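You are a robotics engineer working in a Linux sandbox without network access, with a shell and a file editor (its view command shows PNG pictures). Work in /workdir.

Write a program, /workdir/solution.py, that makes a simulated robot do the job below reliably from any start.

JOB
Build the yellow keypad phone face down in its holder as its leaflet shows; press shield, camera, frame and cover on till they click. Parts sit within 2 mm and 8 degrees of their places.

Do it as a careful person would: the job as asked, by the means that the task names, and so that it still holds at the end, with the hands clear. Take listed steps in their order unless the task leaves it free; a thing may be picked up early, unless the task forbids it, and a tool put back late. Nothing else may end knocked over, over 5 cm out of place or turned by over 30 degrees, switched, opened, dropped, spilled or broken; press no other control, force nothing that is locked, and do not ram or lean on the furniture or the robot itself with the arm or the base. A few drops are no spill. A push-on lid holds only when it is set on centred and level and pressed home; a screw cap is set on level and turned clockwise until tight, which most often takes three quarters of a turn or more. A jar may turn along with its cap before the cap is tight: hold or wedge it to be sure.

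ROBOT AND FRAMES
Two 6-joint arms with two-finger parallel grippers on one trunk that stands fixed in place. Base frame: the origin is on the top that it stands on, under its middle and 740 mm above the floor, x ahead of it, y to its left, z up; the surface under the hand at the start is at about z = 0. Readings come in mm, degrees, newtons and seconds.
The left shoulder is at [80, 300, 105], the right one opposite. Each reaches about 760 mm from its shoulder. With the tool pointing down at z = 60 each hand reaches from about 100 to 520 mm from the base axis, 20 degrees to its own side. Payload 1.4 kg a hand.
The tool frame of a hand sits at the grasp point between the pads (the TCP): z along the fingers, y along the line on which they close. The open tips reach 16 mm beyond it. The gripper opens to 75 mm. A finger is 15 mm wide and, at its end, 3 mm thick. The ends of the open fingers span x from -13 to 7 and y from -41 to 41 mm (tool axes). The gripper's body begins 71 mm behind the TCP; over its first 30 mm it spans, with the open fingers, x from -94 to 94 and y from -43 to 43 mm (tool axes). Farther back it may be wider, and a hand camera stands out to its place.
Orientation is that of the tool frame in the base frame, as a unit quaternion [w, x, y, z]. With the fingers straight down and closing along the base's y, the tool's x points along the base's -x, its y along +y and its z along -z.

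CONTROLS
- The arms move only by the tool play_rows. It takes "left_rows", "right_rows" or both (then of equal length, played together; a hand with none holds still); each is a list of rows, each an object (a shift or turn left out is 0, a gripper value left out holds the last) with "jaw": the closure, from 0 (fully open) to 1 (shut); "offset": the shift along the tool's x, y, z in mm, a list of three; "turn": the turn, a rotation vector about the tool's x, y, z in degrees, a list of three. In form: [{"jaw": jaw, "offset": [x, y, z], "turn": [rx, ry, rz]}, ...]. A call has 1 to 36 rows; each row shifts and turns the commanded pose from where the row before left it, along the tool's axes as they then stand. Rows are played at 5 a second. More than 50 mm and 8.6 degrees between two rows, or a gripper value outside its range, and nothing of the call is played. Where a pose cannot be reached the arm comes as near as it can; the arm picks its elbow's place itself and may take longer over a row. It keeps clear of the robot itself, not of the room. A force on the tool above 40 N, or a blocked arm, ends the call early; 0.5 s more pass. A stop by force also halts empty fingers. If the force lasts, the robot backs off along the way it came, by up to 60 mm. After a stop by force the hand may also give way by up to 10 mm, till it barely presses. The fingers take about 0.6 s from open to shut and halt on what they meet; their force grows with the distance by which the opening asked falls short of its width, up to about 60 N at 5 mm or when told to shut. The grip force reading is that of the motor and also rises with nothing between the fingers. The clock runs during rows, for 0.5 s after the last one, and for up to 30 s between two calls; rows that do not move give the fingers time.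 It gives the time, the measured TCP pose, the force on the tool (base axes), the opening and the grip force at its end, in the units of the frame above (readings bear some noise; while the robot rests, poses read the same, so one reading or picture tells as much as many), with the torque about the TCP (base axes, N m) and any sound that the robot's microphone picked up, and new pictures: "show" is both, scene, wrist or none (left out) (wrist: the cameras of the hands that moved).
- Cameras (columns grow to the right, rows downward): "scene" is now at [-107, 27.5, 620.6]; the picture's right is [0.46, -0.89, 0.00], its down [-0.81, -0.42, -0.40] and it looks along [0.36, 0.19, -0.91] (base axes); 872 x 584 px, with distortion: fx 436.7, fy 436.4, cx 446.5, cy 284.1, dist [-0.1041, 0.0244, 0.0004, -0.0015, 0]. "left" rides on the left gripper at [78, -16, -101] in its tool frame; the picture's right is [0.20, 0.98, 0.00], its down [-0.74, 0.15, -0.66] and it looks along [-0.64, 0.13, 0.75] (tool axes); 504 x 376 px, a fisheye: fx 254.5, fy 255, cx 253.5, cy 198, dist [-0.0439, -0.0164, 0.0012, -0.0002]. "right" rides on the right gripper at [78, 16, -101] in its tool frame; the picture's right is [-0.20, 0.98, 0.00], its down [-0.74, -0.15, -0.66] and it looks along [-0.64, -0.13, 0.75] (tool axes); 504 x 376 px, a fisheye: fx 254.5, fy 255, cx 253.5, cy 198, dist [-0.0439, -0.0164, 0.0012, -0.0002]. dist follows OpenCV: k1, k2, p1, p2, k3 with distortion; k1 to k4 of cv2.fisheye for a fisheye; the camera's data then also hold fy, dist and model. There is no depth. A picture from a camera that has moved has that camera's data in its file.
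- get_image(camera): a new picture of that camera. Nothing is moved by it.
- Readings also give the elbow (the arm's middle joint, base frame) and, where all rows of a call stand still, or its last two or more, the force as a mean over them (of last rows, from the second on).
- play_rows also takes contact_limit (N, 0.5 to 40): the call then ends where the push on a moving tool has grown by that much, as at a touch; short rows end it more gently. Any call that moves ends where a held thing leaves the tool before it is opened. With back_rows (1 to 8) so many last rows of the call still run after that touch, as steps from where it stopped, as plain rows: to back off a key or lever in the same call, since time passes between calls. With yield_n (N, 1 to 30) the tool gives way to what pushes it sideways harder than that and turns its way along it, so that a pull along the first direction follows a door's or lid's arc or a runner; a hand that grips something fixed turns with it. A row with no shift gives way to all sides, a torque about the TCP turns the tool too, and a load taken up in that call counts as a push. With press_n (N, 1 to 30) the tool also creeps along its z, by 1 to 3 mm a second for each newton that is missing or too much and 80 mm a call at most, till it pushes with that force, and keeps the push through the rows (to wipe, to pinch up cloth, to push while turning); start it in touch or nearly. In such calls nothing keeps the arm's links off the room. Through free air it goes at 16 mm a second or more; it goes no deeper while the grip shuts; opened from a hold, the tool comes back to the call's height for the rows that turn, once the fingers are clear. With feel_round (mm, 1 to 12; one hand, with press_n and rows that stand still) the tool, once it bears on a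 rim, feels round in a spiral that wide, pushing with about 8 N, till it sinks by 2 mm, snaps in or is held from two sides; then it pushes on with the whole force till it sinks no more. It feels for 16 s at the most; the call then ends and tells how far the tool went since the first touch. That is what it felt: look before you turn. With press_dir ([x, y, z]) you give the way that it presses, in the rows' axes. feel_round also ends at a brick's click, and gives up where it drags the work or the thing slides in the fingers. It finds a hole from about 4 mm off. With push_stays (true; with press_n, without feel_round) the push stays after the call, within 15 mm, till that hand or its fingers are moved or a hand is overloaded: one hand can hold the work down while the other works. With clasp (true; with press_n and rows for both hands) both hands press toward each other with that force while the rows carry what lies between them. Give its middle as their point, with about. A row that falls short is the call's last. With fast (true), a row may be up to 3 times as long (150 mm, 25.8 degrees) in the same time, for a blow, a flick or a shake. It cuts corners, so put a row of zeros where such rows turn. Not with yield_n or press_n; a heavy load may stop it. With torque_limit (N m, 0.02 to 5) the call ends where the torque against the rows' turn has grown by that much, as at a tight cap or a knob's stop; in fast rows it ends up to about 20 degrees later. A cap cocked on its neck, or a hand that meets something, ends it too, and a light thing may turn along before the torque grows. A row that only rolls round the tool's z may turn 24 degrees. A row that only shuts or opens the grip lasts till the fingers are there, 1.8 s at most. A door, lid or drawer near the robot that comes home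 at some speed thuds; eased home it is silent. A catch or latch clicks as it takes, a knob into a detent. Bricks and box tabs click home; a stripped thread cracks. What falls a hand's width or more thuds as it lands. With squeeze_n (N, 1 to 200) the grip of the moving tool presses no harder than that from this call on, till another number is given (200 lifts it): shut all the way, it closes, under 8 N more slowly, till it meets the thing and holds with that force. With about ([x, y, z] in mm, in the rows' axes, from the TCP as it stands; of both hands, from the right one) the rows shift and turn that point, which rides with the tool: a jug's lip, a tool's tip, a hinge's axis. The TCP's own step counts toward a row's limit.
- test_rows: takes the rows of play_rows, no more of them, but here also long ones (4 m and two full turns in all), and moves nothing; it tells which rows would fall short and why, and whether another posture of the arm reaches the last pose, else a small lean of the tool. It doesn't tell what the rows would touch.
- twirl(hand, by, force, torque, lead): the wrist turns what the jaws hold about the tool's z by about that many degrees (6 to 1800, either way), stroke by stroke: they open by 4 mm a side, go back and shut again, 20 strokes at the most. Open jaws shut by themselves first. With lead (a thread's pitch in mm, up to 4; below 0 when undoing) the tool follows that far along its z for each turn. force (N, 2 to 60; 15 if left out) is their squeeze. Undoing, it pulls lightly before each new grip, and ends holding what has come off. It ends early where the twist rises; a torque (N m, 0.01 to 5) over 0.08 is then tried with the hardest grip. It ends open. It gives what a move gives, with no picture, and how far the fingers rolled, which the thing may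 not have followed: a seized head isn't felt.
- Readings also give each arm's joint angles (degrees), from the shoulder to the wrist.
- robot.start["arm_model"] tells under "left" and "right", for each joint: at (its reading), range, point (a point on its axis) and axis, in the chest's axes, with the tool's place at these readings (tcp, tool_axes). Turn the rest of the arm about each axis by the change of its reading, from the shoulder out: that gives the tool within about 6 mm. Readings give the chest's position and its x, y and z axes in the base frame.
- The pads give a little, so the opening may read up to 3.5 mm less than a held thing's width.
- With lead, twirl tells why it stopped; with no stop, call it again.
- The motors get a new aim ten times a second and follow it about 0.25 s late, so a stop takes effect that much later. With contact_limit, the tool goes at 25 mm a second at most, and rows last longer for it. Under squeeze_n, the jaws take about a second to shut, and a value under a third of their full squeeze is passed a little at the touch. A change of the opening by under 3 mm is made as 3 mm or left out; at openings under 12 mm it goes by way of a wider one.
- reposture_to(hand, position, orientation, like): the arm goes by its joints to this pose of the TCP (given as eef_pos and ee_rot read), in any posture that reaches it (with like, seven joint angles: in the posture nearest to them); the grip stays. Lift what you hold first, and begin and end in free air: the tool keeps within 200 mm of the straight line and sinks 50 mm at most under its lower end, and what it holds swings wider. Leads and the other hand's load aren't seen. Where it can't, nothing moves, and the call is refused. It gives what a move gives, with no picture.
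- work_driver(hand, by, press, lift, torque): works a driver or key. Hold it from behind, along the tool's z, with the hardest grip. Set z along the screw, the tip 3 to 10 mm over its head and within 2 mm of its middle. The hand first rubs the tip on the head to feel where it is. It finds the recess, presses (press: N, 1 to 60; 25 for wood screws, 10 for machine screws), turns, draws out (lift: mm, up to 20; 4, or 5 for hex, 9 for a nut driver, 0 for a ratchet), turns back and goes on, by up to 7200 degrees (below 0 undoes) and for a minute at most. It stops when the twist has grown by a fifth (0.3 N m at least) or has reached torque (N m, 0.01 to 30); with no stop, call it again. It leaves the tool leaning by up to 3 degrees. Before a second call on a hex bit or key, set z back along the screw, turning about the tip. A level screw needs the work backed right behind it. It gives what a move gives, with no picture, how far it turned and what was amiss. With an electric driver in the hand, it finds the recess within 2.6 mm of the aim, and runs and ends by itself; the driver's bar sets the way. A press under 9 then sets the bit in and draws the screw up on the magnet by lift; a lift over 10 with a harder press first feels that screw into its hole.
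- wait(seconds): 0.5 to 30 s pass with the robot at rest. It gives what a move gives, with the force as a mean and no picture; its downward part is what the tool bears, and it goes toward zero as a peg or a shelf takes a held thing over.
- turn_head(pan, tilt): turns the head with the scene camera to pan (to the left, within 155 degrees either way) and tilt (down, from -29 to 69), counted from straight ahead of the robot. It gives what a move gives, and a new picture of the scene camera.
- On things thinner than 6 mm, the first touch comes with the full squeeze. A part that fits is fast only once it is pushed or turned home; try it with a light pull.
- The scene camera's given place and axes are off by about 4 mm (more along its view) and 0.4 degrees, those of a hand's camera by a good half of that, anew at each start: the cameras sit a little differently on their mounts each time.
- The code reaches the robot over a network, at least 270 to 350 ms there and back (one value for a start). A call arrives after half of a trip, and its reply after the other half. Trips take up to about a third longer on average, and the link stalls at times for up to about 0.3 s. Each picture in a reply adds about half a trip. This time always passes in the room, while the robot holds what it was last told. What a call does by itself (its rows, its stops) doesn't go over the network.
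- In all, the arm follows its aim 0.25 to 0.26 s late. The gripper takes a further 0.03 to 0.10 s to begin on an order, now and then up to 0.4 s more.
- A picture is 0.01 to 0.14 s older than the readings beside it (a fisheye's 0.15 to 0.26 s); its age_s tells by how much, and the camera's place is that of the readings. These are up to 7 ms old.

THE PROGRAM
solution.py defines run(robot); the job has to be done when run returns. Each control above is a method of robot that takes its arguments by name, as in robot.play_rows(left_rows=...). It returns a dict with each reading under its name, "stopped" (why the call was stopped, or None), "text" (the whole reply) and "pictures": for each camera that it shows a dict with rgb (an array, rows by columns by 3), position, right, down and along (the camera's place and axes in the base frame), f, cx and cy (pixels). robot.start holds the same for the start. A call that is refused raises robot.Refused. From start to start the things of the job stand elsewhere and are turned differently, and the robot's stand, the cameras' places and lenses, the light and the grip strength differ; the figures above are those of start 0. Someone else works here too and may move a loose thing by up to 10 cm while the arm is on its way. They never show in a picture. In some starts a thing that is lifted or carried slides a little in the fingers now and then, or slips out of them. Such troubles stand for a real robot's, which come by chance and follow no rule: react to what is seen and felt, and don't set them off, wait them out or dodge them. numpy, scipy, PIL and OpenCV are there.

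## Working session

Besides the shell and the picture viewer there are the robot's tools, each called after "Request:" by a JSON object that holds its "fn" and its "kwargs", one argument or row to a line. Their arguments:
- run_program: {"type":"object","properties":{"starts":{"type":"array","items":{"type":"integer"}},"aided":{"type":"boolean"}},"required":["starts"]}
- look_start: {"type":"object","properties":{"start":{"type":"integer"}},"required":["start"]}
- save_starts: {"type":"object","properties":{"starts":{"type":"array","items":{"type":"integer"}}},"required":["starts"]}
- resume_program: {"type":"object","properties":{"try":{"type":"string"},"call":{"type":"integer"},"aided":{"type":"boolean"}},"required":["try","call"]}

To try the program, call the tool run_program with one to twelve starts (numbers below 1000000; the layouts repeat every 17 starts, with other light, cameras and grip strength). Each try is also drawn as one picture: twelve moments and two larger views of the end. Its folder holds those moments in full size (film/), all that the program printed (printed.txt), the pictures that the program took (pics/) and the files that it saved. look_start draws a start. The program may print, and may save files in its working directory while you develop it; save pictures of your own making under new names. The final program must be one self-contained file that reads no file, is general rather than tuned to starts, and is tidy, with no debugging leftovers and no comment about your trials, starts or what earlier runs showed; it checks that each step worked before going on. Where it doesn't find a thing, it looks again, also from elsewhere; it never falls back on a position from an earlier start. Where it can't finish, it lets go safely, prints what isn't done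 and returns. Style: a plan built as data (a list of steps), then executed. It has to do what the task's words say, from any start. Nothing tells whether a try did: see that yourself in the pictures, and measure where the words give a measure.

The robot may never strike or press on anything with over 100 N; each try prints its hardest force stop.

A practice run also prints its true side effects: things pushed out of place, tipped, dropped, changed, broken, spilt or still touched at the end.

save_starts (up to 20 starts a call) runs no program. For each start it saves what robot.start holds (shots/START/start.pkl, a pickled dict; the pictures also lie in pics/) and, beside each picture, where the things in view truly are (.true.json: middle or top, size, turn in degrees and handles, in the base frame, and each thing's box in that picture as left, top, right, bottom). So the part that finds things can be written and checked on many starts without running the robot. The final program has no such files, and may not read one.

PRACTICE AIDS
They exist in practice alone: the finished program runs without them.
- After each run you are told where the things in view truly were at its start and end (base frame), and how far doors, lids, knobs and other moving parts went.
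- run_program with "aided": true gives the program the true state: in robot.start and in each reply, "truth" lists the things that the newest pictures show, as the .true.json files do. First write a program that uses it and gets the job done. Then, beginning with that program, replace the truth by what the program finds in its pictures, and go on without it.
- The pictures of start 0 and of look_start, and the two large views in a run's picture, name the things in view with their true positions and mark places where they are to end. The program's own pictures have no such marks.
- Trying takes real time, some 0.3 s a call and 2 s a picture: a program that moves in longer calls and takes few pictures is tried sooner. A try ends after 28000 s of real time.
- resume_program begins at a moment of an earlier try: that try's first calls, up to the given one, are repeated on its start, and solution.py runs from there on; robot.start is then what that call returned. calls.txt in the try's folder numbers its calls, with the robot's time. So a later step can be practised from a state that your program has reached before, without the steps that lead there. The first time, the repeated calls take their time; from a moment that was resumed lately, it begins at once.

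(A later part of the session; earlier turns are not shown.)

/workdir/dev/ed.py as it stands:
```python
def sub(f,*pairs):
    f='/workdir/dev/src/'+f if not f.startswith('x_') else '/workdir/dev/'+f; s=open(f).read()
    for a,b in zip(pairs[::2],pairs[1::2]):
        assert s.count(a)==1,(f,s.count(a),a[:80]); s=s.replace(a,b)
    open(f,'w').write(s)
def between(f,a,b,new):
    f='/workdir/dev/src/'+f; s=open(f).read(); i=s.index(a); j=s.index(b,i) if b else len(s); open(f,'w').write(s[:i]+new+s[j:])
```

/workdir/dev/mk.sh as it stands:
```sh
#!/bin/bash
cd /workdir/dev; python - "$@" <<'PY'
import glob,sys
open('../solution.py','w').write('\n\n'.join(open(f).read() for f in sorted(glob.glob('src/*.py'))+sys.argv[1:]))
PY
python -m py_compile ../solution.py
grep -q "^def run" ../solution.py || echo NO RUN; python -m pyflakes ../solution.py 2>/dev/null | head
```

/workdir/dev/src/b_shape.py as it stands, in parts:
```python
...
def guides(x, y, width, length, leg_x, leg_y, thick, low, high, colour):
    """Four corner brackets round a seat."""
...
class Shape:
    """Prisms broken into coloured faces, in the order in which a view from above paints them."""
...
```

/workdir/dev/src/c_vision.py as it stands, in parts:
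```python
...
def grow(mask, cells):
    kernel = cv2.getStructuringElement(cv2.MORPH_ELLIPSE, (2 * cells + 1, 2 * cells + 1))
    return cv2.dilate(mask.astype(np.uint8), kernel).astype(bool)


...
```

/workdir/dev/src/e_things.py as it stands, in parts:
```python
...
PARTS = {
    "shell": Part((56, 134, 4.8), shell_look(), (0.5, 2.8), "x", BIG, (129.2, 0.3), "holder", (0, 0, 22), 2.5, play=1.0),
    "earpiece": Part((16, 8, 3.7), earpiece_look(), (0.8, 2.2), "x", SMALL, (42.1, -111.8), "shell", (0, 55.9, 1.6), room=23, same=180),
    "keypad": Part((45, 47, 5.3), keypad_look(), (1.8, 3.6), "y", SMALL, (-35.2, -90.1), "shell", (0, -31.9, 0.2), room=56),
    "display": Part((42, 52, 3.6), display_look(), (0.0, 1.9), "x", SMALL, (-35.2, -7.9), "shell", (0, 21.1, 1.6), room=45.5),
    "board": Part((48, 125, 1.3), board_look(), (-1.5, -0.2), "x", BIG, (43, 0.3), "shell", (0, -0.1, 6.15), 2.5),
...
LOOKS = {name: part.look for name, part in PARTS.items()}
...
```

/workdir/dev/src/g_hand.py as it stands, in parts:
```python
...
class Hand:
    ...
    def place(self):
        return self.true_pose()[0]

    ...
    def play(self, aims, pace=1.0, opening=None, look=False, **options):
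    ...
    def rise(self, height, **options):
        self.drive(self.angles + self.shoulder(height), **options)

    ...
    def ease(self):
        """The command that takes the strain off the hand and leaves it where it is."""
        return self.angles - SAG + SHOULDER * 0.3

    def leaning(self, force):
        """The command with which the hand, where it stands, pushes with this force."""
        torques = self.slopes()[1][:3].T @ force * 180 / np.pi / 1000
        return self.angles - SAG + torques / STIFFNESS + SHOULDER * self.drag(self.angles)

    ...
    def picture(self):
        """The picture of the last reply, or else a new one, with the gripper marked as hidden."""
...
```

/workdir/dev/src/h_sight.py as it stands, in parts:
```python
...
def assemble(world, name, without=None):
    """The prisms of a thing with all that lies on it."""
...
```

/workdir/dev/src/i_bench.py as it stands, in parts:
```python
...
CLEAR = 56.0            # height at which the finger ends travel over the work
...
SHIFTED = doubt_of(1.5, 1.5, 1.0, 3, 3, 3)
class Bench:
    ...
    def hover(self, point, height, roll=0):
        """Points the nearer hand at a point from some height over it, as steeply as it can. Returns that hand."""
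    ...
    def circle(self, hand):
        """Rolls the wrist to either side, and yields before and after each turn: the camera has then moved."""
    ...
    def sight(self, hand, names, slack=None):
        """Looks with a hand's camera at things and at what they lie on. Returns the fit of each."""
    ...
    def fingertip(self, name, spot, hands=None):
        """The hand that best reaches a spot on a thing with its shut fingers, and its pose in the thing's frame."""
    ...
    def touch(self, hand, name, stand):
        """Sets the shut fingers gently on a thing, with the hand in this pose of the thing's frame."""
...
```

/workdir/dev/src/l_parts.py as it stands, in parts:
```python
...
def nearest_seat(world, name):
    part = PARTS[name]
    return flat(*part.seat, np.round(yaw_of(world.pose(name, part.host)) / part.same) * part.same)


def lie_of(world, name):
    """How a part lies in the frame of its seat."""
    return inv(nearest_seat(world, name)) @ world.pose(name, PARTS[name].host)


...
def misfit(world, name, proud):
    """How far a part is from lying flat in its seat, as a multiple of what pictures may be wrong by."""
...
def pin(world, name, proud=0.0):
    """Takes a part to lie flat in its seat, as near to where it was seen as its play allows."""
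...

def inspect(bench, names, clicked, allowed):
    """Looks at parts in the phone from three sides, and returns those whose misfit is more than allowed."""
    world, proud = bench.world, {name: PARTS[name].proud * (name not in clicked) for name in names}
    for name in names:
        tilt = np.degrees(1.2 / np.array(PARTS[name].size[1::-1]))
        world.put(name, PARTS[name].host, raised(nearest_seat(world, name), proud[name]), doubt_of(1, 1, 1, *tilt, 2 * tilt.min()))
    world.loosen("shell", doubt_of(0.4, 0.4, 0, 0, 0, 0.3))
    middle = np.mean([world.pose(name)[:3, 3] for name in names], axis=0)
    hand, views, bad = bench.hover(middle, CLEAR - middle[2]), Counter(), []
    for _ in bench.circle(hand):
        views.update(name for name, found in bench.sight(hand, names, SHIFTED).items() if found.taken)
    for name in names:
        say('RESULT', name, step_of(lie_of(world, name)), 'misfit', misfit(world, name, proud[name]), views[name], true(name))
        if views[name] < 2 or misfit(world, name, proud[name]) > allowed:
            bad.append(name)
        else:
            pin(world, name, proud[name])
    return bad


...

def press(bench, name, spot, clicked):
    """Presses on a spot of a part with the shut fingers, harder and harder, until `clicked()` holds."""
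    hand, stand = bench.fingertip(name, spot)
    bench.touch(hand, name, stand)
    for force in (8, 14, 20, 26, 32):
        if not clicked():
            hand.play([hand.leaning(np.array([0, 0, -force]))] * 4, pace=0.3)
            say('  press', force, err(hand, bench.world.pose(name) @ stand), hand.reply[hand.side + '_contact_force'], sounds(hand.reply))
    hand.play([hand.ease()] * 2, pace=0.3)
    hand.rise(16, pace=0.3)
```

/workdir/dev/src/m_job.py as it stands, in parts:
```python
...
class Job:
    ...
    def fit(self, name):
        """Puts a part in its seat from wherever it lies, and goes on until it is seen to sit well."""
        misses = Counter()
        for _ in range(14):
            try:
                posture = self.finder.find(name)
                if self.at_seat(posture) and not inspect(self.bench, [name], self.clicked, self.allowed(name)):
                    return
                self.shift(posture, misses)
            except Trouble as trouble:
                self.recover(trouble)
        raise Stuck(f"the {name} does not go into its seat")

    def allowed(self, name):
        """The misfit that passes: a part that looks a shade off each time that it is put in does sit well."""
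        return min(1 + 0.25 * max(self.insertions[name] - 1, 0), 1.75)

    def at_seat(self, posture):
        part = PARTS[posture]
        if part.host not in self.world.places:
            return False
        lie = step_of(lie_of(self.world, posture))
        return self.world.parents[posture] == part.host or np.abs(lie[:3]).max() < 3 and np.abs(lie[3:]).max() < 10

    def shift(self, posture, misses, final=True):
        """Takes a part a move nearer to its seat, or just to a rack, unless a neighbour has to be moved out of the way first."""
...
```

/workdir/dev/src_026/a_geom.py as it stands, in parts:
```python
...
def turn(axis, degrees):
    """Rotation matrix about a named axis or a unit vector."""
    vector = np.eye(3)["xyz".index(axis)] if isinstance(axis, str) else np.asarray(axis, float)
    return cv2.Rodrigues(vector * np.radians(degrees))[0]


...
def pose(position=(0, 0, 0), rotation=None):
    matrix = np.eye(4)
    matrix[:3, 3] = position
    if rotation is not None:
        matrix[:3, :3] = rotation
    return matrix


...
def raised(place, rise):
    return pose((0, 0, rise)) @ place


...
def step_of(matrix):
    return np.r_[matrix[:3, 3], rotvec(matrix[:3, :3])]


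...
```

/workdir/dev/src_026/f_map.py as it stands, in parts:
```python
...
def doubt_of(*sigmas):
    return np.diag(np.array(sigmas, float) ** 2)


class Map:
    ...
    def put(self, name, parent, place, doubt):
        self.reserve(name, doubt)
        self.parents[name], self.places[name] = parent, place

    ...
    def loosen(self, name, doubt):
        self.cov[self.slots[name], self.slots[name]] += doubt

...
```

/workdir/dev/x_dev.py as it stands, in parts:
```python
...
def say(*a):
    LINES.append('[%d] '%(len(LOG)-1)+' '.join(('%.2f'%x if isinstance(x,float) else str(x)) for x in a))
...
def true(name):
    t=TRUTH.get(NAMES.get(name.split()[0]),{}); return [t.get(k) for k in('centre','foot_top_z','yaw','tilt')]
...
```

```bash
cd /workdir/dev; cp -r src src_035; cat > e_tmp.py <<'EOF'
from ed import *
between('l_parts.py','def inspect(','def press(','''def leanings(world, picture, name):
    """How well a picture shows a small part flat in its seat, and with each of its sides up on the guides."""
    part, shape, leans = PARTS[name], Shape(LOOKS[name]), [np.eye(4)]
    for (axis, size), sign in itertools.product(zip("yx", part.size), (1, -1)):
        slope = 1.8 / (size - 1)
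        rotation = turn(axis, sign * np.degrees(np.arcsin(slope)))
        leans.append(pose((*(1.3 * rotation[2, :2] / slope), slope * size / 2), rotation))
    seat = world.pose(part.host, picture.camera) @ nearest_seat(world, name)
    backdrop = Shape(assemble(world, "holder", name)), world.pose("holder", picture.camera)
    cell, hidden = 0.7 * np.linalg.norm(seat[:3, 3]) / picture.focal[0], grow(picture.fingers, 2).astype(np.uint8)
    doubt = doubt_of(0.6, 0.6, 0.1, 0.3, 0.3, 3)
    fits = [fit(picture, shape, seat @ lean, doubt, cell, hidden=hidden, backdrop=backdrop, rounds=6) for lean in leans]
    return [found.match + found.pattern for found in fits]


def inspect(bench, names, clicked, allowed):
    """Looks at parts in the phone from three sides, and returns those whose misfit is more than allowed."""
    world, proud = bench.world, {name: PARTS[name].proud * (name not in clicked) for name in names}
    for name in names:
        tilt = np.degrees(1.2 / np.array(PARTS[name].size[1::-1]))
        world.put(name, PARTS[name].host, raised(nearest_seat(world, name), proud[name]), doubt_of(1, 1, 1, *tilt, 2 * tilt.min()))
    world.loosen("shell", doubt_of(0.4, 0.4, 0, 0, 0, 0.3))
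    middle = np.mean([world.pose(name)[:3, 3] for name in names], axis=0)
    hand, views, bad = bench.hover(middle, CLEAR - middle[2]), {name: [] for name in names}, []
    for _ in bench.circle(hand):
        for name, found in bench.sight(hand, names, SHIFTED).items():
            if found.taken:
                telling = PARTS[name].tiny and not PARTS[name].proud and found.seen > 0.5
                views[name].append(leanings(world, hand.picture(), name) if telling else [0.0] * 5)
    for name in names:
        level, *propped = np.mean(views[name] or [[0.0] * 5], axis=0)
        error = misfit(world, name, proud[name]) + 30 * max(max(propped) - level - 0.005, 0)
        say('RESULT', name, step_of(lie_of(world, name)), 'misfit', error, len(views[name]), true(name))
        say('  propped', name, round(1000 * (max(propped) - level)))
        if len(views[name]) < 2 or error > allowed:
            bad.append(name)
        else:
            pin(world, name, proud[name])
    return bad


def coax(bench, name):
    """Sets the shut fingers on a card that rests on its guides, and drags it along till it drops in."""
    world, part = bench.world, PARTS[name]
    hand, stand = bench.fingertip(name, (0, 0, part.size[2]))
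    offset = (world.pose(part.host) @ nearest_seat(world, name))[:2, :2] @ lie_of(world, name)[:2, 3]
    bench.touch(hand, name, stand)
    start, way = hand.place[:3, 3], -offset / np.linalg.norm(offset)
    for force in np.arange(2, 7.1, 0.7):
        hand.play([hand.leaning(np.r_[force * way, -4.0])] * 4, pace=0.3)
        travel = hand.place[:3, 3] - start
        say('  drag', force, offset, travel, hand.reply[hand.side + '_contact_force'])
        if travel[:2] @ way > np.linalg.norm(offset) + 3.5:
            break
    hand.play([hand.ease()] * 2, pace=0.3)
    hand.rise(16, pace=0.3)


''')
sub('m_job.py','''                if self.at_seat(posture) and not inspect(self.bench, [name], self.clicked, self.allowed(name)):
                    return
                self.shift(posture, misses)
''','''                near = self.at_seat(posture)
                if near and not inspect(self.bench, [name], self.clicked, self.allowed(name)):
                    return
                if near and PARTS[name].card and np.abs(lie_of(self.world, name)[:2, 3]).max() < 8:
                    self.insertions[name] += 1
                    coax(self.bench, name)
                else:
                    self.shift(posture, misses)
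''','''max(self.insertions[name] - 1, 0), 1.75)''','''max(self.insertions[name] - 1, 0), 1.75 + PARTS[name].card)''')
EOF
python e_tmp.py; cat ed.py; grep -n "def press" -B3 src/l_parts.py; cat src/j_find.py
```

```text
def sub(f,*pairs):
    f='/workdir/dev/src/'+f if not f.startswith('x_') else '/workdir/dev/'+f; s=open(f).read()
    for a,b in zip(pairs[::2],pairs[1::2]):
        assert s.count(a)==1,(f,s.count(a),a[:80]); s=s.replace(a,b)
    open(f,'w').write(s)
def between(f,a,b,new):
    f='/workdir/dev/src/'+f; s=open(f).read(); i=s.index(a); j=s.index(b,i) if b else len(s); open(f,'w').write(s[:i]+new+s[j:])
210-    hand.rise(16, pace=0.3)
211-
212-
213:def press(bench, name, spot, clicked):
# ---------------------------------------------------------------- finding a part that may lie anywhere

LOW = 48.0                      # height of the finger ends over a part for a close look
SURE, LIKELY = 0.45, 0.25       # how well a picture shows a part, where 1 is perfectly
FAR = 545.0                     # the leaflet stands beyond this
ASKANCE = (75, -75)             # rolls of the wrist for looking behind things
LEANS = [(np.cos(angle), np.sin(angle), 0) for angle in np.radians(np.arange(0, 360, 60))]


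@dataclass
class Lead:
    promise: float
    posture: str            # the part's name, with the way that it lies unless that is the right way up
    place: np.ndarray
    roll: float = 0.0       # of the wrist when it was seen


def postures_of(name):
    return [posture for posture in (name, name + SIDE, name + OVER) if posture in PARTS]


def leans(posture, place):
    return np.radians(tilt_of(place)) * radius_of(posture) > 1.7


def loose_doubt(posture, place):
    """Pictures hardly tell the tilt of a small or plain thing: it is taken to lie level unless it is seen to lean."""
    tilt = 8 if radius_of(posture) > 12 and PARTS[posture].host else 4 if leans(posture, place) else 0.7
    return doubt_of(4, 4, 6, tilt, tilt, 10)


def promise(posture, found):
    """How surely a fit shows a part. On its side or upside down, it shows little but its outline and colour."""
    bare = 0.75 * found.outline * min(1.0, found.seen / 0.6)
    likeness = found.likeness if PARTS[posture].host else max(found.likeness, bare) - 0.08
    return likeness * found.tone * np.clip(found.match / 0.4, 0, 1)


def resting_places(relief, eye, posture, place):
    """A pose, and the one on the same line of sight at which the part lies on top of something else."""
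    top, points = carry(place, (0, 0, PARTS[posture].size[2])), underside(posture) / 3
    for rise in np.arange(40 - place[2, 3], 3, -1):
        nearer = pose((eye - top) * rise / (eye - top)[2]) @ place
        if np.median(relief.gaps(nearer, points)) < 0.5:
            return [place, nearer]
    return [place]


def sightings(world, view, postures, plane, reach, leaning):
    """Leads to where a view shows a part on or over a level plane, within reach of its origin; the best first."""
    backdrops = {fixture: (Shape(assemble(world, fixture)), inv(view.place) @ world.pose(fixture)) for fixture in FIXTURES}
    pixel, relief, leads = np.linalg.norm((view.place - plane)[:3, 3]) / view.focal[0], Relief(world), []
    for posture in postures:
        shape, radius = Shape(LOOKS[posture]), radius_of(posture)
        cell = max(0.8 * pixel, radius / 16)
        yaws = np.arange(0, PARTS[posture].same, min(30, np.degrees(2.5 * cell / radius)))
        places = [place for _, thing in search(view, shape, inv(view.place) @ plane, reach, yaws, cell, count=3)
                  for place in resting_places(relief, view.place[:3, 3], posture, view.place @ thing)]
        propped = []
        for axis in LEANS if leaning and not posture.endswith(SIDE) else []:
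            half = np.abs(np.cross(axis, (0, 0, 1))) @ PARTS[posture].size / 2
            rise = min(0.45 * half, 14)
            lean = pose(rotation=turn(axis, np.degrees(np.arcsin(rise / half))))
            propped += search(view, shape, inv(view.place) @ raised(plane, rise), reach, yaws, cell, count=2, lean=lean)
        for place in places + [view.place @ thing for _, thing in sorted(propped, key=lambda pair: -pair[0])[:4]]:
            backdrop = backdrops.get(fixture_at(world, place, radius + 5))
            thing, doubt = inv(view.place) @ place, loose_doubt(posture, place)
            rough = fit(view, shape, thing, doubt, 1.5 * cell, backdrop=backdrop, rounds=6)
            fine = fit(view, shape, thing, doubt, max(0.7 * pixel, radius / 50), rough.place, backdrop=backdrop, rounds=6)
            leads.append(Lead(promise(posture, fine) - 0.04 * leans(posture, place), posture, view.place @ fine.place))
    return sorted(leads, key=lambda lead: -lead.promise)


def triangulate(world, views, lead):
    """A lead as several views bear it out, worked out on a map of its own."""
    sketch, posture = Map(), lead.posture
    for name in LOOKS:
        if name in world.places:
            sketch.put(name, world.parents[name], world.places[name], np.zeros((6, 6)))
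    parent = fixture_at(world, lead.place, radius_of(posture) + 5)
    sketch.put(posture, parent, inv(world.pose(parent)) @ lead.place, np.eye(6))
    for _ in range(2):
        sketch.reserve(posture, loose_doubt(posture, lead.place))
        promises = []
        for view in views:
            sketch.put(view.camera, None, view.place, doubt_of(0.3, 0.3, 0.3, 0.08, 0.08, 0.08))
            found = observe(sketch, view, posture, None, least=0.25)
            promises.append(promise(posture, found) * found.taken)
    place = sketch.pose(posture)
    return Lead(np.sort(promises)[-2:].mean() - oddness(Relief(world), posture, place), posture, place)


def oddness(relief, posture, place):
    """What speaks against a pose: that the part would be sunk in something, afloat, or leaning on nothing."""
    points = underside(posture, 1.5)
    gaps, upper = relief.gaps(place, points), points @ place[2, :3] > 0
    propped = 0.04 + 0.08 * (gaps[upper].min() > 2) if leans(posture, place) else 0
    return propped + np.interp(-np.median(gaps), (2, 5), (0, 0.4)) + np.interp(gaps.min(), (3, 8), (0, 0.1))


def weigh_up(world, views, name, lead):
    """The lead that several views bear out best, of those near a given one."""
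    bottom = max(carry(lead.place, underside(lead.posture))[:, 2].min(), 0)
    near = sightings(world, views[0], postures_of(name), flat(*lead.place[:2, 3], bottom), 14 + radius_of(name) / 4, True)
    kinds = {(other.posture, leans(other.posture, other.place)): other for other in reversed(near)}
    rivals = near[:3] + [other for other in kinds.values() if other.promise > near[0].promise - 0.2]
    leads = [triangulate(world, views, one) for one in {id(one): one for one in [lead] + rivals}.values()]
    return max(leads, key=lambda one: one.promise)


def right_way(views, name, lead):
    """A lead, turned over if the marks of the part's top are not on the face where it has them."""
    if name + OVER not in PARTS:
        return lead
    standing = lead.posture == name + SIDE
    other = lead.posture if standing else name if lead.posture == name + OVER else name + OVER
    shapes = Shape(LOOKS[lead.posture]), Shape(moved(LOOKS[other], 0, 0, 0, 180 * standing))
    votes = np.array([preference(view, shapes, inv(view.place) @ lead.place) for view in views])
    say('  way', lead.posture, votes[:, 0].sum() / votes[:, 1].sum(), votes[:, 0] / (votes[:, 1] + 1e-6), votes[:, 1])
    benefit = {name: 0.35, name + OVER: -0.35}.get(lead.posture, 0.0)
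    if votes[:, 0].sum() + benefit * votes[:, 1].sum() > 0:
        return lead
    return Lead(lead.promise, other, lead.place @ flat(0, 0, 0, 180 * standing))


def settle(world, name):
    """Takes in that a part rests on what is under it, and that it lies level unless it is propped up."""
    relief, place, points = Relief(world, name), world.pose(name), underside(name, 1.5)
    level = not leans(name, place)
    place, tilt = (flat(*place[:3, 3], yaw_of(place)), 0.3) if level else (place, 99)
    gaps = relief.gaps(place, points)
    gaps = gaps[np.abs(gaps) < 3.5]
    rest = raised(place, -np.percentile(gaps, 25 if level else 0)) if len(gaps) else place
    world.measure(None, name, rest, (99, 99, (0.3 if level else 1.0) if len(gaps) else 99, tilt, tilt, 99))


class Finder:
    """Searches the table with the hands' cameras for parts that are not on the map."""

    def __init__(self, bench):
        self.bench, self.world = bench, bench.world
        self.leads, self.hints, self.round = {name: [] for name in PARTS if PARTS[name].host}, {}, None

    def lose(self, posture, close_by=False):
        """Takes a part off the map, with all that lies in it, and keeps in mind where it was."""
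        for child in self.world.children(posture):
            self.lose(child)
        name = next(name for name in self.leads if posture in postures_of(name))
        place = self.world.pose(posture)
        self.hints[name], self.leads[name] = place[:2, 3], [Lead(1.0, posture, place)] * close_by
        self.world.forget(posture)

    def posture(self, name):
        return next((posture for posture in postures_of(name) if posture in self.world.places), None)

    def find(self, name):
        """Makes sure that a part is on the map, and returns the name under which it is there."""
        if not self.posture(name) and not any(self.tour(name, *tour) for tour in self.tours(name)):
            raise Stuck(f"the {name} is nowhere to be seen")
        return self.posture(name)

    def raster(self, xs, ys):
        middle = self.world.pose("holder")[1, 3]
        return [(x, middle + y) for column, y in enumerate(ys) for x in xs[::-1 if column % 2 else 1]]

    def usual_round(self):
        """The places about the holder, going on from the one that was looked at last."""
        self.round = self.round or deque(self.raster((160, 310, 460), (30, -120, -270, 180)))
        for _ in range(len(self.round)):
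            self.round.rotate(-1)
            yield self.round[-1]

    def tours(self, name):
        """Places to look at, and rolls of the wrist: where the part was last, round that, and then all over the table."""
        if name in self.hints:
            hint = self.hints.pop(name)
            yield [hint], [0]
            yield [hint + offset for offset in ((-60, -60), (60, -60), (60, 60), (-60, 60))], [0]
            yield [hint], ASKANCE
        yield self.usual_round(), [0]
        yield [carry(self.world.pose(rack), spot)[:2] for rack, spots in RACK_HALVES.items() for spot in spots], ASKANCE
        yield self.raster((150, 240, 380, 460), (-45, -195, -320, 105, 255, 405)), [0]
        yield self.usual_round(), ASKANCE

    def tour(self, name, spots, rolls):
        if self.follow(name, SURE):
            return True
        for x, y in spots:
            for roll in rolls:
                self.scout(name, np.array((np.clip(x, 150, 460), y, 0)), roll)
                if self.follow(name, SURE):
                    return True
        return self.follow(name, LIKELY)

    def scout(self, wanted, spot, roll):
        """Looks at a place from high up, and notes leads to all parts that are missing."""
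        try:
            view = self.bench.view(self.bench.hover(spot, HIGH, roll))
        except Trouble:
            return
        holder, planes = self.world.pose("holder"), [(flat(*spot[:2], 2), 110)]
        if np.abs(holder[:2, 3] - spot[:2]).max() < 130:
            planes.append((raised(holder, -Relief(self.world).gaps(holder, underside("shell")).mean()), 70))
        for name, leads in self.leads.items():
            for plane, reach in planes if not self.posture(name) else []:
                found = sightings(self.world, view, postures_of(name) if name == wanted else [name], plane, reach, name == wanted)
                leads += [replace(lead, roll=roll) for lead in found if lead.promise > LIKELY and lead.place[0, 3] < FAR]
                say(' scout', np.array(spot), roll, name, [(l.posture[-4:], round(float(l.promise), 2), l.place[:3, 3].round().tolist()) for l in found[:2]])

    def follow(self, name, least):
        """Goes after the best few leads of at least this promise. Tells whether one led to the part."""
        for _ in range(3):
            lead = max(self.leads[name], key=lambda lead: lead.promise, default=None)
            if lead is None or lead.promise < least:
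                break
            self.leads[name] = [other for other in self.leads[name] if np.linalg.norm((other.place - lead.place)[:2, 3]) > 15]
            if self.confirm(name, lead):
                return True
        return False

    def confirm(self, name, lead):
        """Looks at a lead from three sides, high up and then close by, and puts the part on the map if it is there."""
        bench, world, least, roll = self.bench, self.world, LIKELY + 0.05, lead.roll
        for close in (False, True) if lead.promise < 1 else [True]:
            point = lead.place[:3, 3]
            try:
                hand = bench.hover(point, LOW if close else HIGH - point[2], roll)
            except Trouble:
                return False
            views = [bench.view(hand) for _ in bench.circle(hand)]
            lead = weigh_up(world, views, name, lead)
            say(' confirm', lead.posture, lead.promise, step_of(lead.place), tilt_of(lead.place), len(views), true(name))
            if lead.promise < least or not -8 < lead.place[2, 3] < 50:
                return False
            least = LIKELY if lead.promise > SURE + 0.1 else SURE
        lead = right_way(views, name, lead)
        world.put(lead.posture, hand.camera, inv(views[-1].place) @ lead.place, doubt_of(0.7, 0.7, 1.5, 2, 2, 2))
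        world.hand_to(lead.posture, fixture_at(world, lead.place, radius_of(name) + 5))
        settle(world, lead.posture)
        say(' FOUND', lead.posture, world.parents[lead.posture], step_of(world.pose(lead.posture)), true(name))
        return True
```

```bash
cd /workdir/dev; cat > e_tmp.py <<'EOF'
from ed import *
sub('m_job.py','''                if near and PARTS[name].card and np.abs(lie_of(self.world, name)[:2, 3]).max() < 8:
''','''                if near and PARTS[name].card and 0.5 < misfit(self.world, name, 0) < 14:
''')
EOF
python e_tmp.py; cat src/d_chain.py src/f_map.py; sed -n 1,150p src/e_things.py; cat src/*.py | grep -v "say(" | awk '{n=length($0); if(n>120)a++; if(n>130)b++; if(n>140)c++} END{print a,b,c}'
```

```text
# ---------------------------------------------------------------- kinematics

# The hand's frame lies between the finger ends: z up the fingers, y along their closing, x away from the camera.
HAND = pose((0, 0, 17.8), np.diag([-1.0, 1.0, -1.0]))


def hand_pose(tips, yaw, pitch=0.0):
    """The hand with its finger ends at a point, turned by yaw and pointing away from the camera by pitch."""
    return pose(tips, turn("z", yaw) @ turn("y", -pitch))


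class Chain:
    """Forward and inverse kinematics of one arm."""

    def __init__(self, start, side):
        model = start["arm_model"][side]
        chest = pose(start["chest position"], upright(start["chest axes"]))
        self.joints = [index for index, axis in enumerate(model["axis"]) if any(axis)]
        self.rest = np.array(model["at"])[self.joints]
        self.limits = np.array(model["range"])[self.joints]
        self.points = carry(chest, np.array(model["point"])[self.joints])
        axes = np.array(model["axis"])[self.joints] @ chest[:3, :3].T
        self.axes = axes / np.linalg.norm(axes, axis=1, keepdims=True)
        self.home = chest @ pose(model["tcp"], upright(model["tool_axes"])) @ HAND

    def forward(self, angles):
        """The hand's pose, and each joint's axis and a point on it."""
        link, axes, points = np.eye(4), [], []
        for axis, point, angle in zip(self.axes, self.points, angles - self.rest):
            axes.append(link[:3, :3] @ axis)
            points.append(carry(link, point))
            spin = turn(axis, angle)
            link = link @ pose(point - spin @ point, spin)
        return link @ self.home, np.array(axes), np.array(points)

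    def hand(self, angles):
        return self.forward(angles)[0]

    def jacobian(self, angles, frame=np.eye(4)):
        """The small step, in its own axes, that a frame fixed to the hand takes for a degree of each joint."""
        hand, axes, points = self.forward(angles)
        place = hand @ frame
        shifts = np.cross(axes, place[:3, 3] - points) * np.pi / 180
        return np.vstack([(shifts @ place[:3, :3]).T, (axes @ place[:3, :3]).T])

    def solve(self, goal, angles=None):
        """Joint angles for a pose of the hand whatever their limits, or None."""
        if angles is None:
            bearing = np.degrees(np.arctan2(*(goal[:2, 3] - self.points[0, :2])[::-1]))
            swing = (bearing - yaw_of(self.home)) * self.axes[0, 2]
            roll = wrap(yaw_of(goal) - bearing) * self.axes[-1, 2]
            angles = self.rest + (swing, 0, 20, -20, 0, roll)
        weights = np.array([1, 1, 1, 3, 3, 3])
        for _ in range(25):
            error = step_of(inv(self.hand(angles)) @ goal) * weights
            if np.abs(error).max() < 0.02:
                return angles
            slope = self.jacobian(angles) * weights[:, None]
            change = np.linalg.solve(slope.T @ slope + 0.02 * np.eye(6), slope.T @ error)
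            angles = angles + change * min(1, 25 / np.abs(change).max())
        return None

    def room(self, angles):
        """Degrees left to the nearest end of a joint."""
        return -99.0 if angles is None else np.minimum(angles - self.limits[:, 0], self.limits[:, 1] - angles).min()
# ---------------------------------------------------------------- the map


def doubt_of(*sigmas):
    return np.diag(np.array(sigmas, float) ** 2)


class Map:
    """Where everything is: a tree of frames and the errors of the arms' readings, under one Kalman filter.

    A frame's error is a small step in its own axes. The frame None is the robot's base.
    """

    def __init__(self):
        self.state, self.cov = np.zeros(0), np.zeros((0, 0))
        self.slots, self.parents, self.places, self.arms = {}, {}, {}, {}

    def reserve(self, name, doubt):
        """Gives a name its slot in the state, with errors that depend on nothing else."""
        if name not in self.slots:
            self.slots[name] = slice(len(self.state), len(self.state) + len(doubt))
            self.state, self.cov = np.pad(self.state, (0, len(doubt))), np.pad(self.cov, (0, len(doubt)))
        slot = self.slots[name]
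        self.cov[slot], self.cov[:, slot] = 0, 0
        self.cov[slot, slot] = doubt
        return slot

    def put(self, name, parent, place, doubt):
        self.reserve(name, doubt)
        self.parents[name], self.places[name] = parent, place

    def forget(self, name):
        del self.parents[name], self.places[name]

    def children(self, name):
        return [child for child, parent in self.parents.items() if parent == name]

    def locate(self, name):
        """A frame's pose, and how its error depends on the state."""
        slope = np.zeros((6, len(self.state)))
        if name is None:
            return np.eye(4), slope
        if name in self.arms:
            place, slope[:, self.slots[name]] = self.arms[name].true_pose()
            return place, slope
        outer, slope = self.locate(self.parents[name])
        slope = adjoint(inv(self.places[name])) @ slope
        slope[:, self.slots[name]] += np.eye(6)
        return outer @ self.places[name], slope

    def between(self, outer, name):
        (origin, outer_slope), (place, slope) = self.locate(outer), self.locate(name)
        place = inv(origin) @ place
        return place, slope - adjoint(inv(place)) @ outer_slope

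    def pose(self, name, outer=None):
        return self.between(outer, name)[0]

    def hand_to(self, name, parent):
        """From now on the frame rides with another parent."""
        place, slope = self.between(parent, name)
        change = np.eye(len(self.state))
        change[self.slots[name]] = slope
        self.cov = change @ self.cov @ change.T
        self.parents[name], self.places[name] = parent, place

    def loosen(self, name, doubt):
        self.cov[self.slots[name], self.slots[name]] += doubt

    def fade(self, indices, share, doubt):
        """Some errors are partly drawn anew."""
        self.state[indices] *= share
        self.cov[indices] *= share
        self.cov[:, indices] *= share
        self.cov[indices, indices] += (1 - share * share) * doubt

    def learn(self, slope, doubt, step, information):
        """Takes in a finding: something with this slope and doubt was corrected by `step` on that information."""
        gain = self.cov @ slope.T @ np.linalg.inv(doubt)
        self.cov = self.cov - gain @ (doubt - np.linalg.inv(np.linalg.inv(doubt) + information)) @ gain.T
        self.cov = (self.cov + self.cov.T) / 2
        self.state += gain @ step
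        for name in self.places:
            self.places[name] = self.places[name] @ nudge(self.state[self.slots[name]])
            self.state[self.slots[name]] = 0

    def measure(self, outer, name, place, sigmas):
        """Takes in that a frame has this pose in another, within so much on each axis."""
        guess, slope = self.between(outer, name)
        doubt = slope @ self.cov @ slope.T + 1e-6 * np.eye(6)
        information = np.linalg.inv(doubt_of(*sigmas))
        step = np.linalg.solve(np.linalg.inv(doubt) + information, information @ step_of(inv(guess) @ place))
        self.learn(slope, doubt, step, information)
# ---------------------------------------------------------------- the things of the job
# Each thing's frame has its origin under its middle, x across the phone and y toward the phone's top.
# A colour is red, green and blue of the top and, if given, how bright the sides are beside it.


def shell_look():
    base, yellow, floor, ridge = (172, 135, 35, 0.85), (202, 160, 42, 0.73), 1.8, 3.8
    inner = box(0, 0, 53.5, 131.3, 0, floor, base, 6.4)
    look = ring(inner, box(0, -31.8, 41.2, 43.1, 0, floor, base, 0.01))
    look += ring(box(0, 0, 55.9, 134, 0.5, 4.4, yellow, 7.5), inner) + box(0, -64.6, 16.3, 1.3, floor, 5.1, yellow)
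    look += box(0, 21.8, 35.7, 44.5, floor, floor, (24, 23, 19)) + box(0, 55.9, 9.3, 1.8, floor, floor, (113, 77, 9))
    for side in (-1, 1):
        for y in (57.3, -60.3):
            look += disc(18.1 * side, y, 4.4, floor, 5.8, yellow)
            if side * y > 0:
                look += disc(18.1 * side, y, 2.8, 6, 8.6, (157, 137, 82))
        for y in (36.2, -42.0):
            look += box(25.5 * side, y, 0.9, 9.9, floor, 5.9, yellow)
    for y, width, length, leg in ((55.8, 16, 8, 2.5), (21.1, 42, 52, 6.0), (-31.8, 45, 47, 6.1)):
        look += guides(0, y, width + 1.3, length + 1.1, leg, leg, 0.7, floor, ridge, yellow)
    return look


def board_look():
    gold, black, top, leg = (215, 190, 85), (17, 28, 19), 1.5, 2.5
    look = box(0, 0, 48.0, 125, 0.6, top, (55, 108, 66, 0.8)) + box(7.0, 33.2, 11.8, 9.6, top, 2.5, (44, 50, 40))
    for x, y, width, length in ((-16.0, 53.0, 8, 8), (0, 53.1, 9, 9), (-16.1, 33.1, 7, 15), (1.9, -52.0, 22, 15), (7.0, 33.1, 26, 18)):
        look += guides(x, y, width + 0.8, length + 0.9, leg, leg, 1.1, top, 2.9, black) + box(x, y, 4.2, 4.3, top, top, gold)
    look += guides(0, -9.9, 26.4, 15.9, 4.3, 3.9, 1.4, top, 2.8, (169, 198, 156))
    for x in (-7.1, 0):
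        for row in (-1, 0, 1):
            look += box(x, -9.9 + 3.0 * row, 2.2, 1.6, top, top, gold)
    for x, y in ((18.0, 56.8), (-18.1, -60.3)):
        look += disc(x, y, 4.3, top, top, gold) + disc(x, y, 3.5, top, top, (121, 126, 87))
    return look


def frame_look():
    grey, deck, rim, top = (74, 76, 74, 0.8), (61, 63, 59, 0.55), 4.9, 9.1
    look = ring(box(0, 0, 56.4, 134, 0.7, rim, grey, 7.9), box(0, -8.9, 50.0, 60.4, 0, rim, grey, 0.01))
    look += box(0, 18.0, 50, 7.8, 4, 5.3, deck) + box(0, -35.2, 50, 7.3, 4, 5.2, deck)
    for edge, way in ((21.4, 1), (-38.3, -1)):
        (outline, *rest), = box(0, 0, 51.7, 129.7, rim, top, grey, 5.6)
        cut = outline[:, 1] * way < 0
        outline[cut] = np.c_[np.sign(outline[cut, 0]) * outline[:, 0].max(), np.full(cut.sum(), edge)]
        look.append((outline, *rest))
    look += guides(0, -8.7, 38.9, 57.5, 7.7, 8.3, 1.1, 5, 7.8, deck)
    for column in (-1, 0, 1):
        look += box(9.6 + 3.5 * column, 21.2, 1.6, 1.0, 5.6, 8.6, (224, 198, 84))
    for column in range(-2, 3):
        look += box(1.9 + 4.0 * column, -51.7, 0.6, 10.1, top, top, (31, 33, 31))
    return look + disc(-16.2, 53.9, 6.3, top, top, (220, 220, 175)) + disc(0, 53.9, 7.9, top, top, (69, 69, 65))


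def cover_look():
    top = 7.3
    look = box(0, 0, 56.0, 134, 0.6, top, (203, 160, 41, 0.78), 8.0)
    for column in range(-2, 3):
        look += box(2.0 + 4.0 * column, -51.8, 0.4, 9.9, top, top, (24, 18, 8))
    return look + disc(-16.1, 53.6, 6.1, top, top, (210, 208, 175)) + disc(0, 53.6, 7.8, top, top, (22, 22, 19))


def keypad_look():
    rubber, dark, top = (211, 208, 198, 0.5), (30, 30, 26), 5.8
    look = box(0, 0, 45.1, 46.9, 2.2, top, rubber) + disc(0, 15.8, 11.7, top, top, dark) + disc(0, 15.7, 6.3, top, top, rubber)
    for column, row in itertools.product((-1, 0, 1), range(4)):
        look += disc(12.6 * column, 5.7 - 7.5 * row, 3.9, top, top, dark)
    return look


def display_look():
    top = 4.1
    return (box(0, 0, 41.9, 51.9, 1.8, top, (159, 157, 152, 0.6))
            + box(0, -17.5, 21.8, 17.4, top, top, (195, 105, 35)) + box(0, -10.9, 15.9, 3.5, top, top, (150, 108, 36)))


def shield_look():
    top = 4.5
    look = box(0, 0, 25.8, 17.7, 3.7, top, (162, 162, 158, 1.2))
    for column, row in itertools.product(range(-2, 3), range(-1, 2)):
        look += disc(4.0 * column, 4.0 * row, 1.0, top, top, (19, 16, 8))
    return look


def battery_look():
    ink, top = (172, 207, 166), 5.5
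    look = box(0, 0, 37.7, 55.8, 1.2, top, (60, 128, 76, 0.55)) + box(0, 25.8, 38, 4.7, top, top, (26, 26, 21))
    for column in (-1, 0, 1):
        look += box(9.5 + 3.6 * column, 27.0, 2.5, 3.5, top, top, (205, 180, 78))
    return look + box(0, 2.2, 16.4, 2.7, top, top, ink) + box(0, -1.8, 29.3, 2.7, top, top, ink)


def sim_look():
    outline, top = np.array([(25, 15), (-25, 15), (-25, -15), (19.3, -15), (25, -9.4)]) / 2, 1.4
    return [(outline, 0, top, (200, 196, 180, 0.83))] + box(-7.7, 0, 7.2, 12.6, top, top, (92, 51, 103))


def earpiece_look():
    top = 4.2
    return box(0, 0, 15.8, 7.7, 0.8, top, (70, 94, 148, 0.7)) + box(0, 0, 9.0, 5.4, top, top + 0.4, (195, 195, 184))


def camera_look():
    top = 4.3
    return box(0, 0, 8.7, 8.8, 0.5, top, (44, 41, 36, 0.9)) + disc(0, 0, 4.5, top, top + 0.3, (44, 50, 76))


def motor_look():
    top = 5.25
    return box(0, 0, 6.4, 14.5, 0.9, top, (150, 60, 46, 0.75)) + box(0, 0, 4.1, 8.7, top, top + 0.4, (185, 181, 167))


def lamp_look():
    top = 4.4
    return box(0, 0, 7.8, 7.8, 0.5, top, (179, 175, 155, 0.8)) + disc(0, 0, 5.1, top, top + 0.3, (189, 166, 60, 1))


def speaker_look():
    top, ring_top = 4.5, 5.4
    return (box(0, 0, 21.3, 14.4, 1.0, top, (50, 46, 40, 0.8)) + disc(0, 0, 12.4, top, ring_top, (176, 145, 68))
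            + disc(0, 0, 6.9, ring_top, ring_top, (77, 72, 58)))


def holder_look():
    steel, bright = (184, 186, 186, 0.26), (193, 193, 193, 0.46)
    outline = 0, 0, 68.1, 146.3
    look = box(*outline, 0, 22, (47, 61, 76, 1)) + box(*outline, 22, 22, steel) + box(0, 71.3, 17.2, 4.7, 22, 22, (130, 48, 42))
    look += guides(0, 0, 59.3, 136.7, 21.2, 20.9, 2.6, 22, 26.2, bright)
    for side in (-1, 1):
        look += box(0, 85.2 * side, 23.2, 21.2, 0, 3.6, steel) + disc(0, 86.1 * side, 8.3, 2, 5.8, bright)
    return look


def housing_rack_look():
    look = box(0, 0, 340, 159.5, 0.3, 6, (172, 153, 120, 0.62))
    for side in (-1, 1):
        look += box(0, 44.0 * side, 330.4, 5.9, 6, 13, (195, 175, 138, 0.6))
    return look


def small_rack_look():
    look = box(0, 0, 135.5, 270, 1.0, 6, (172, 153, 120, 0.59))
    for part in PARTS.values():
        if part.rack == SMALL:
            look += box(*part.slot, part.size[0] * 4 / 5, part.size[1] * 4 / 5, 6, RACK_TOP, (154, 138, 109, 0.6))
    return look


def standing_look(look, length, thickness, height):
    """The look of a part that stands on a long side, with its top facing -y."""
61 14 
```

```bash
cd /workdir/dev; ./mk.sh x_dev.py
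```

```text
(no output)
```

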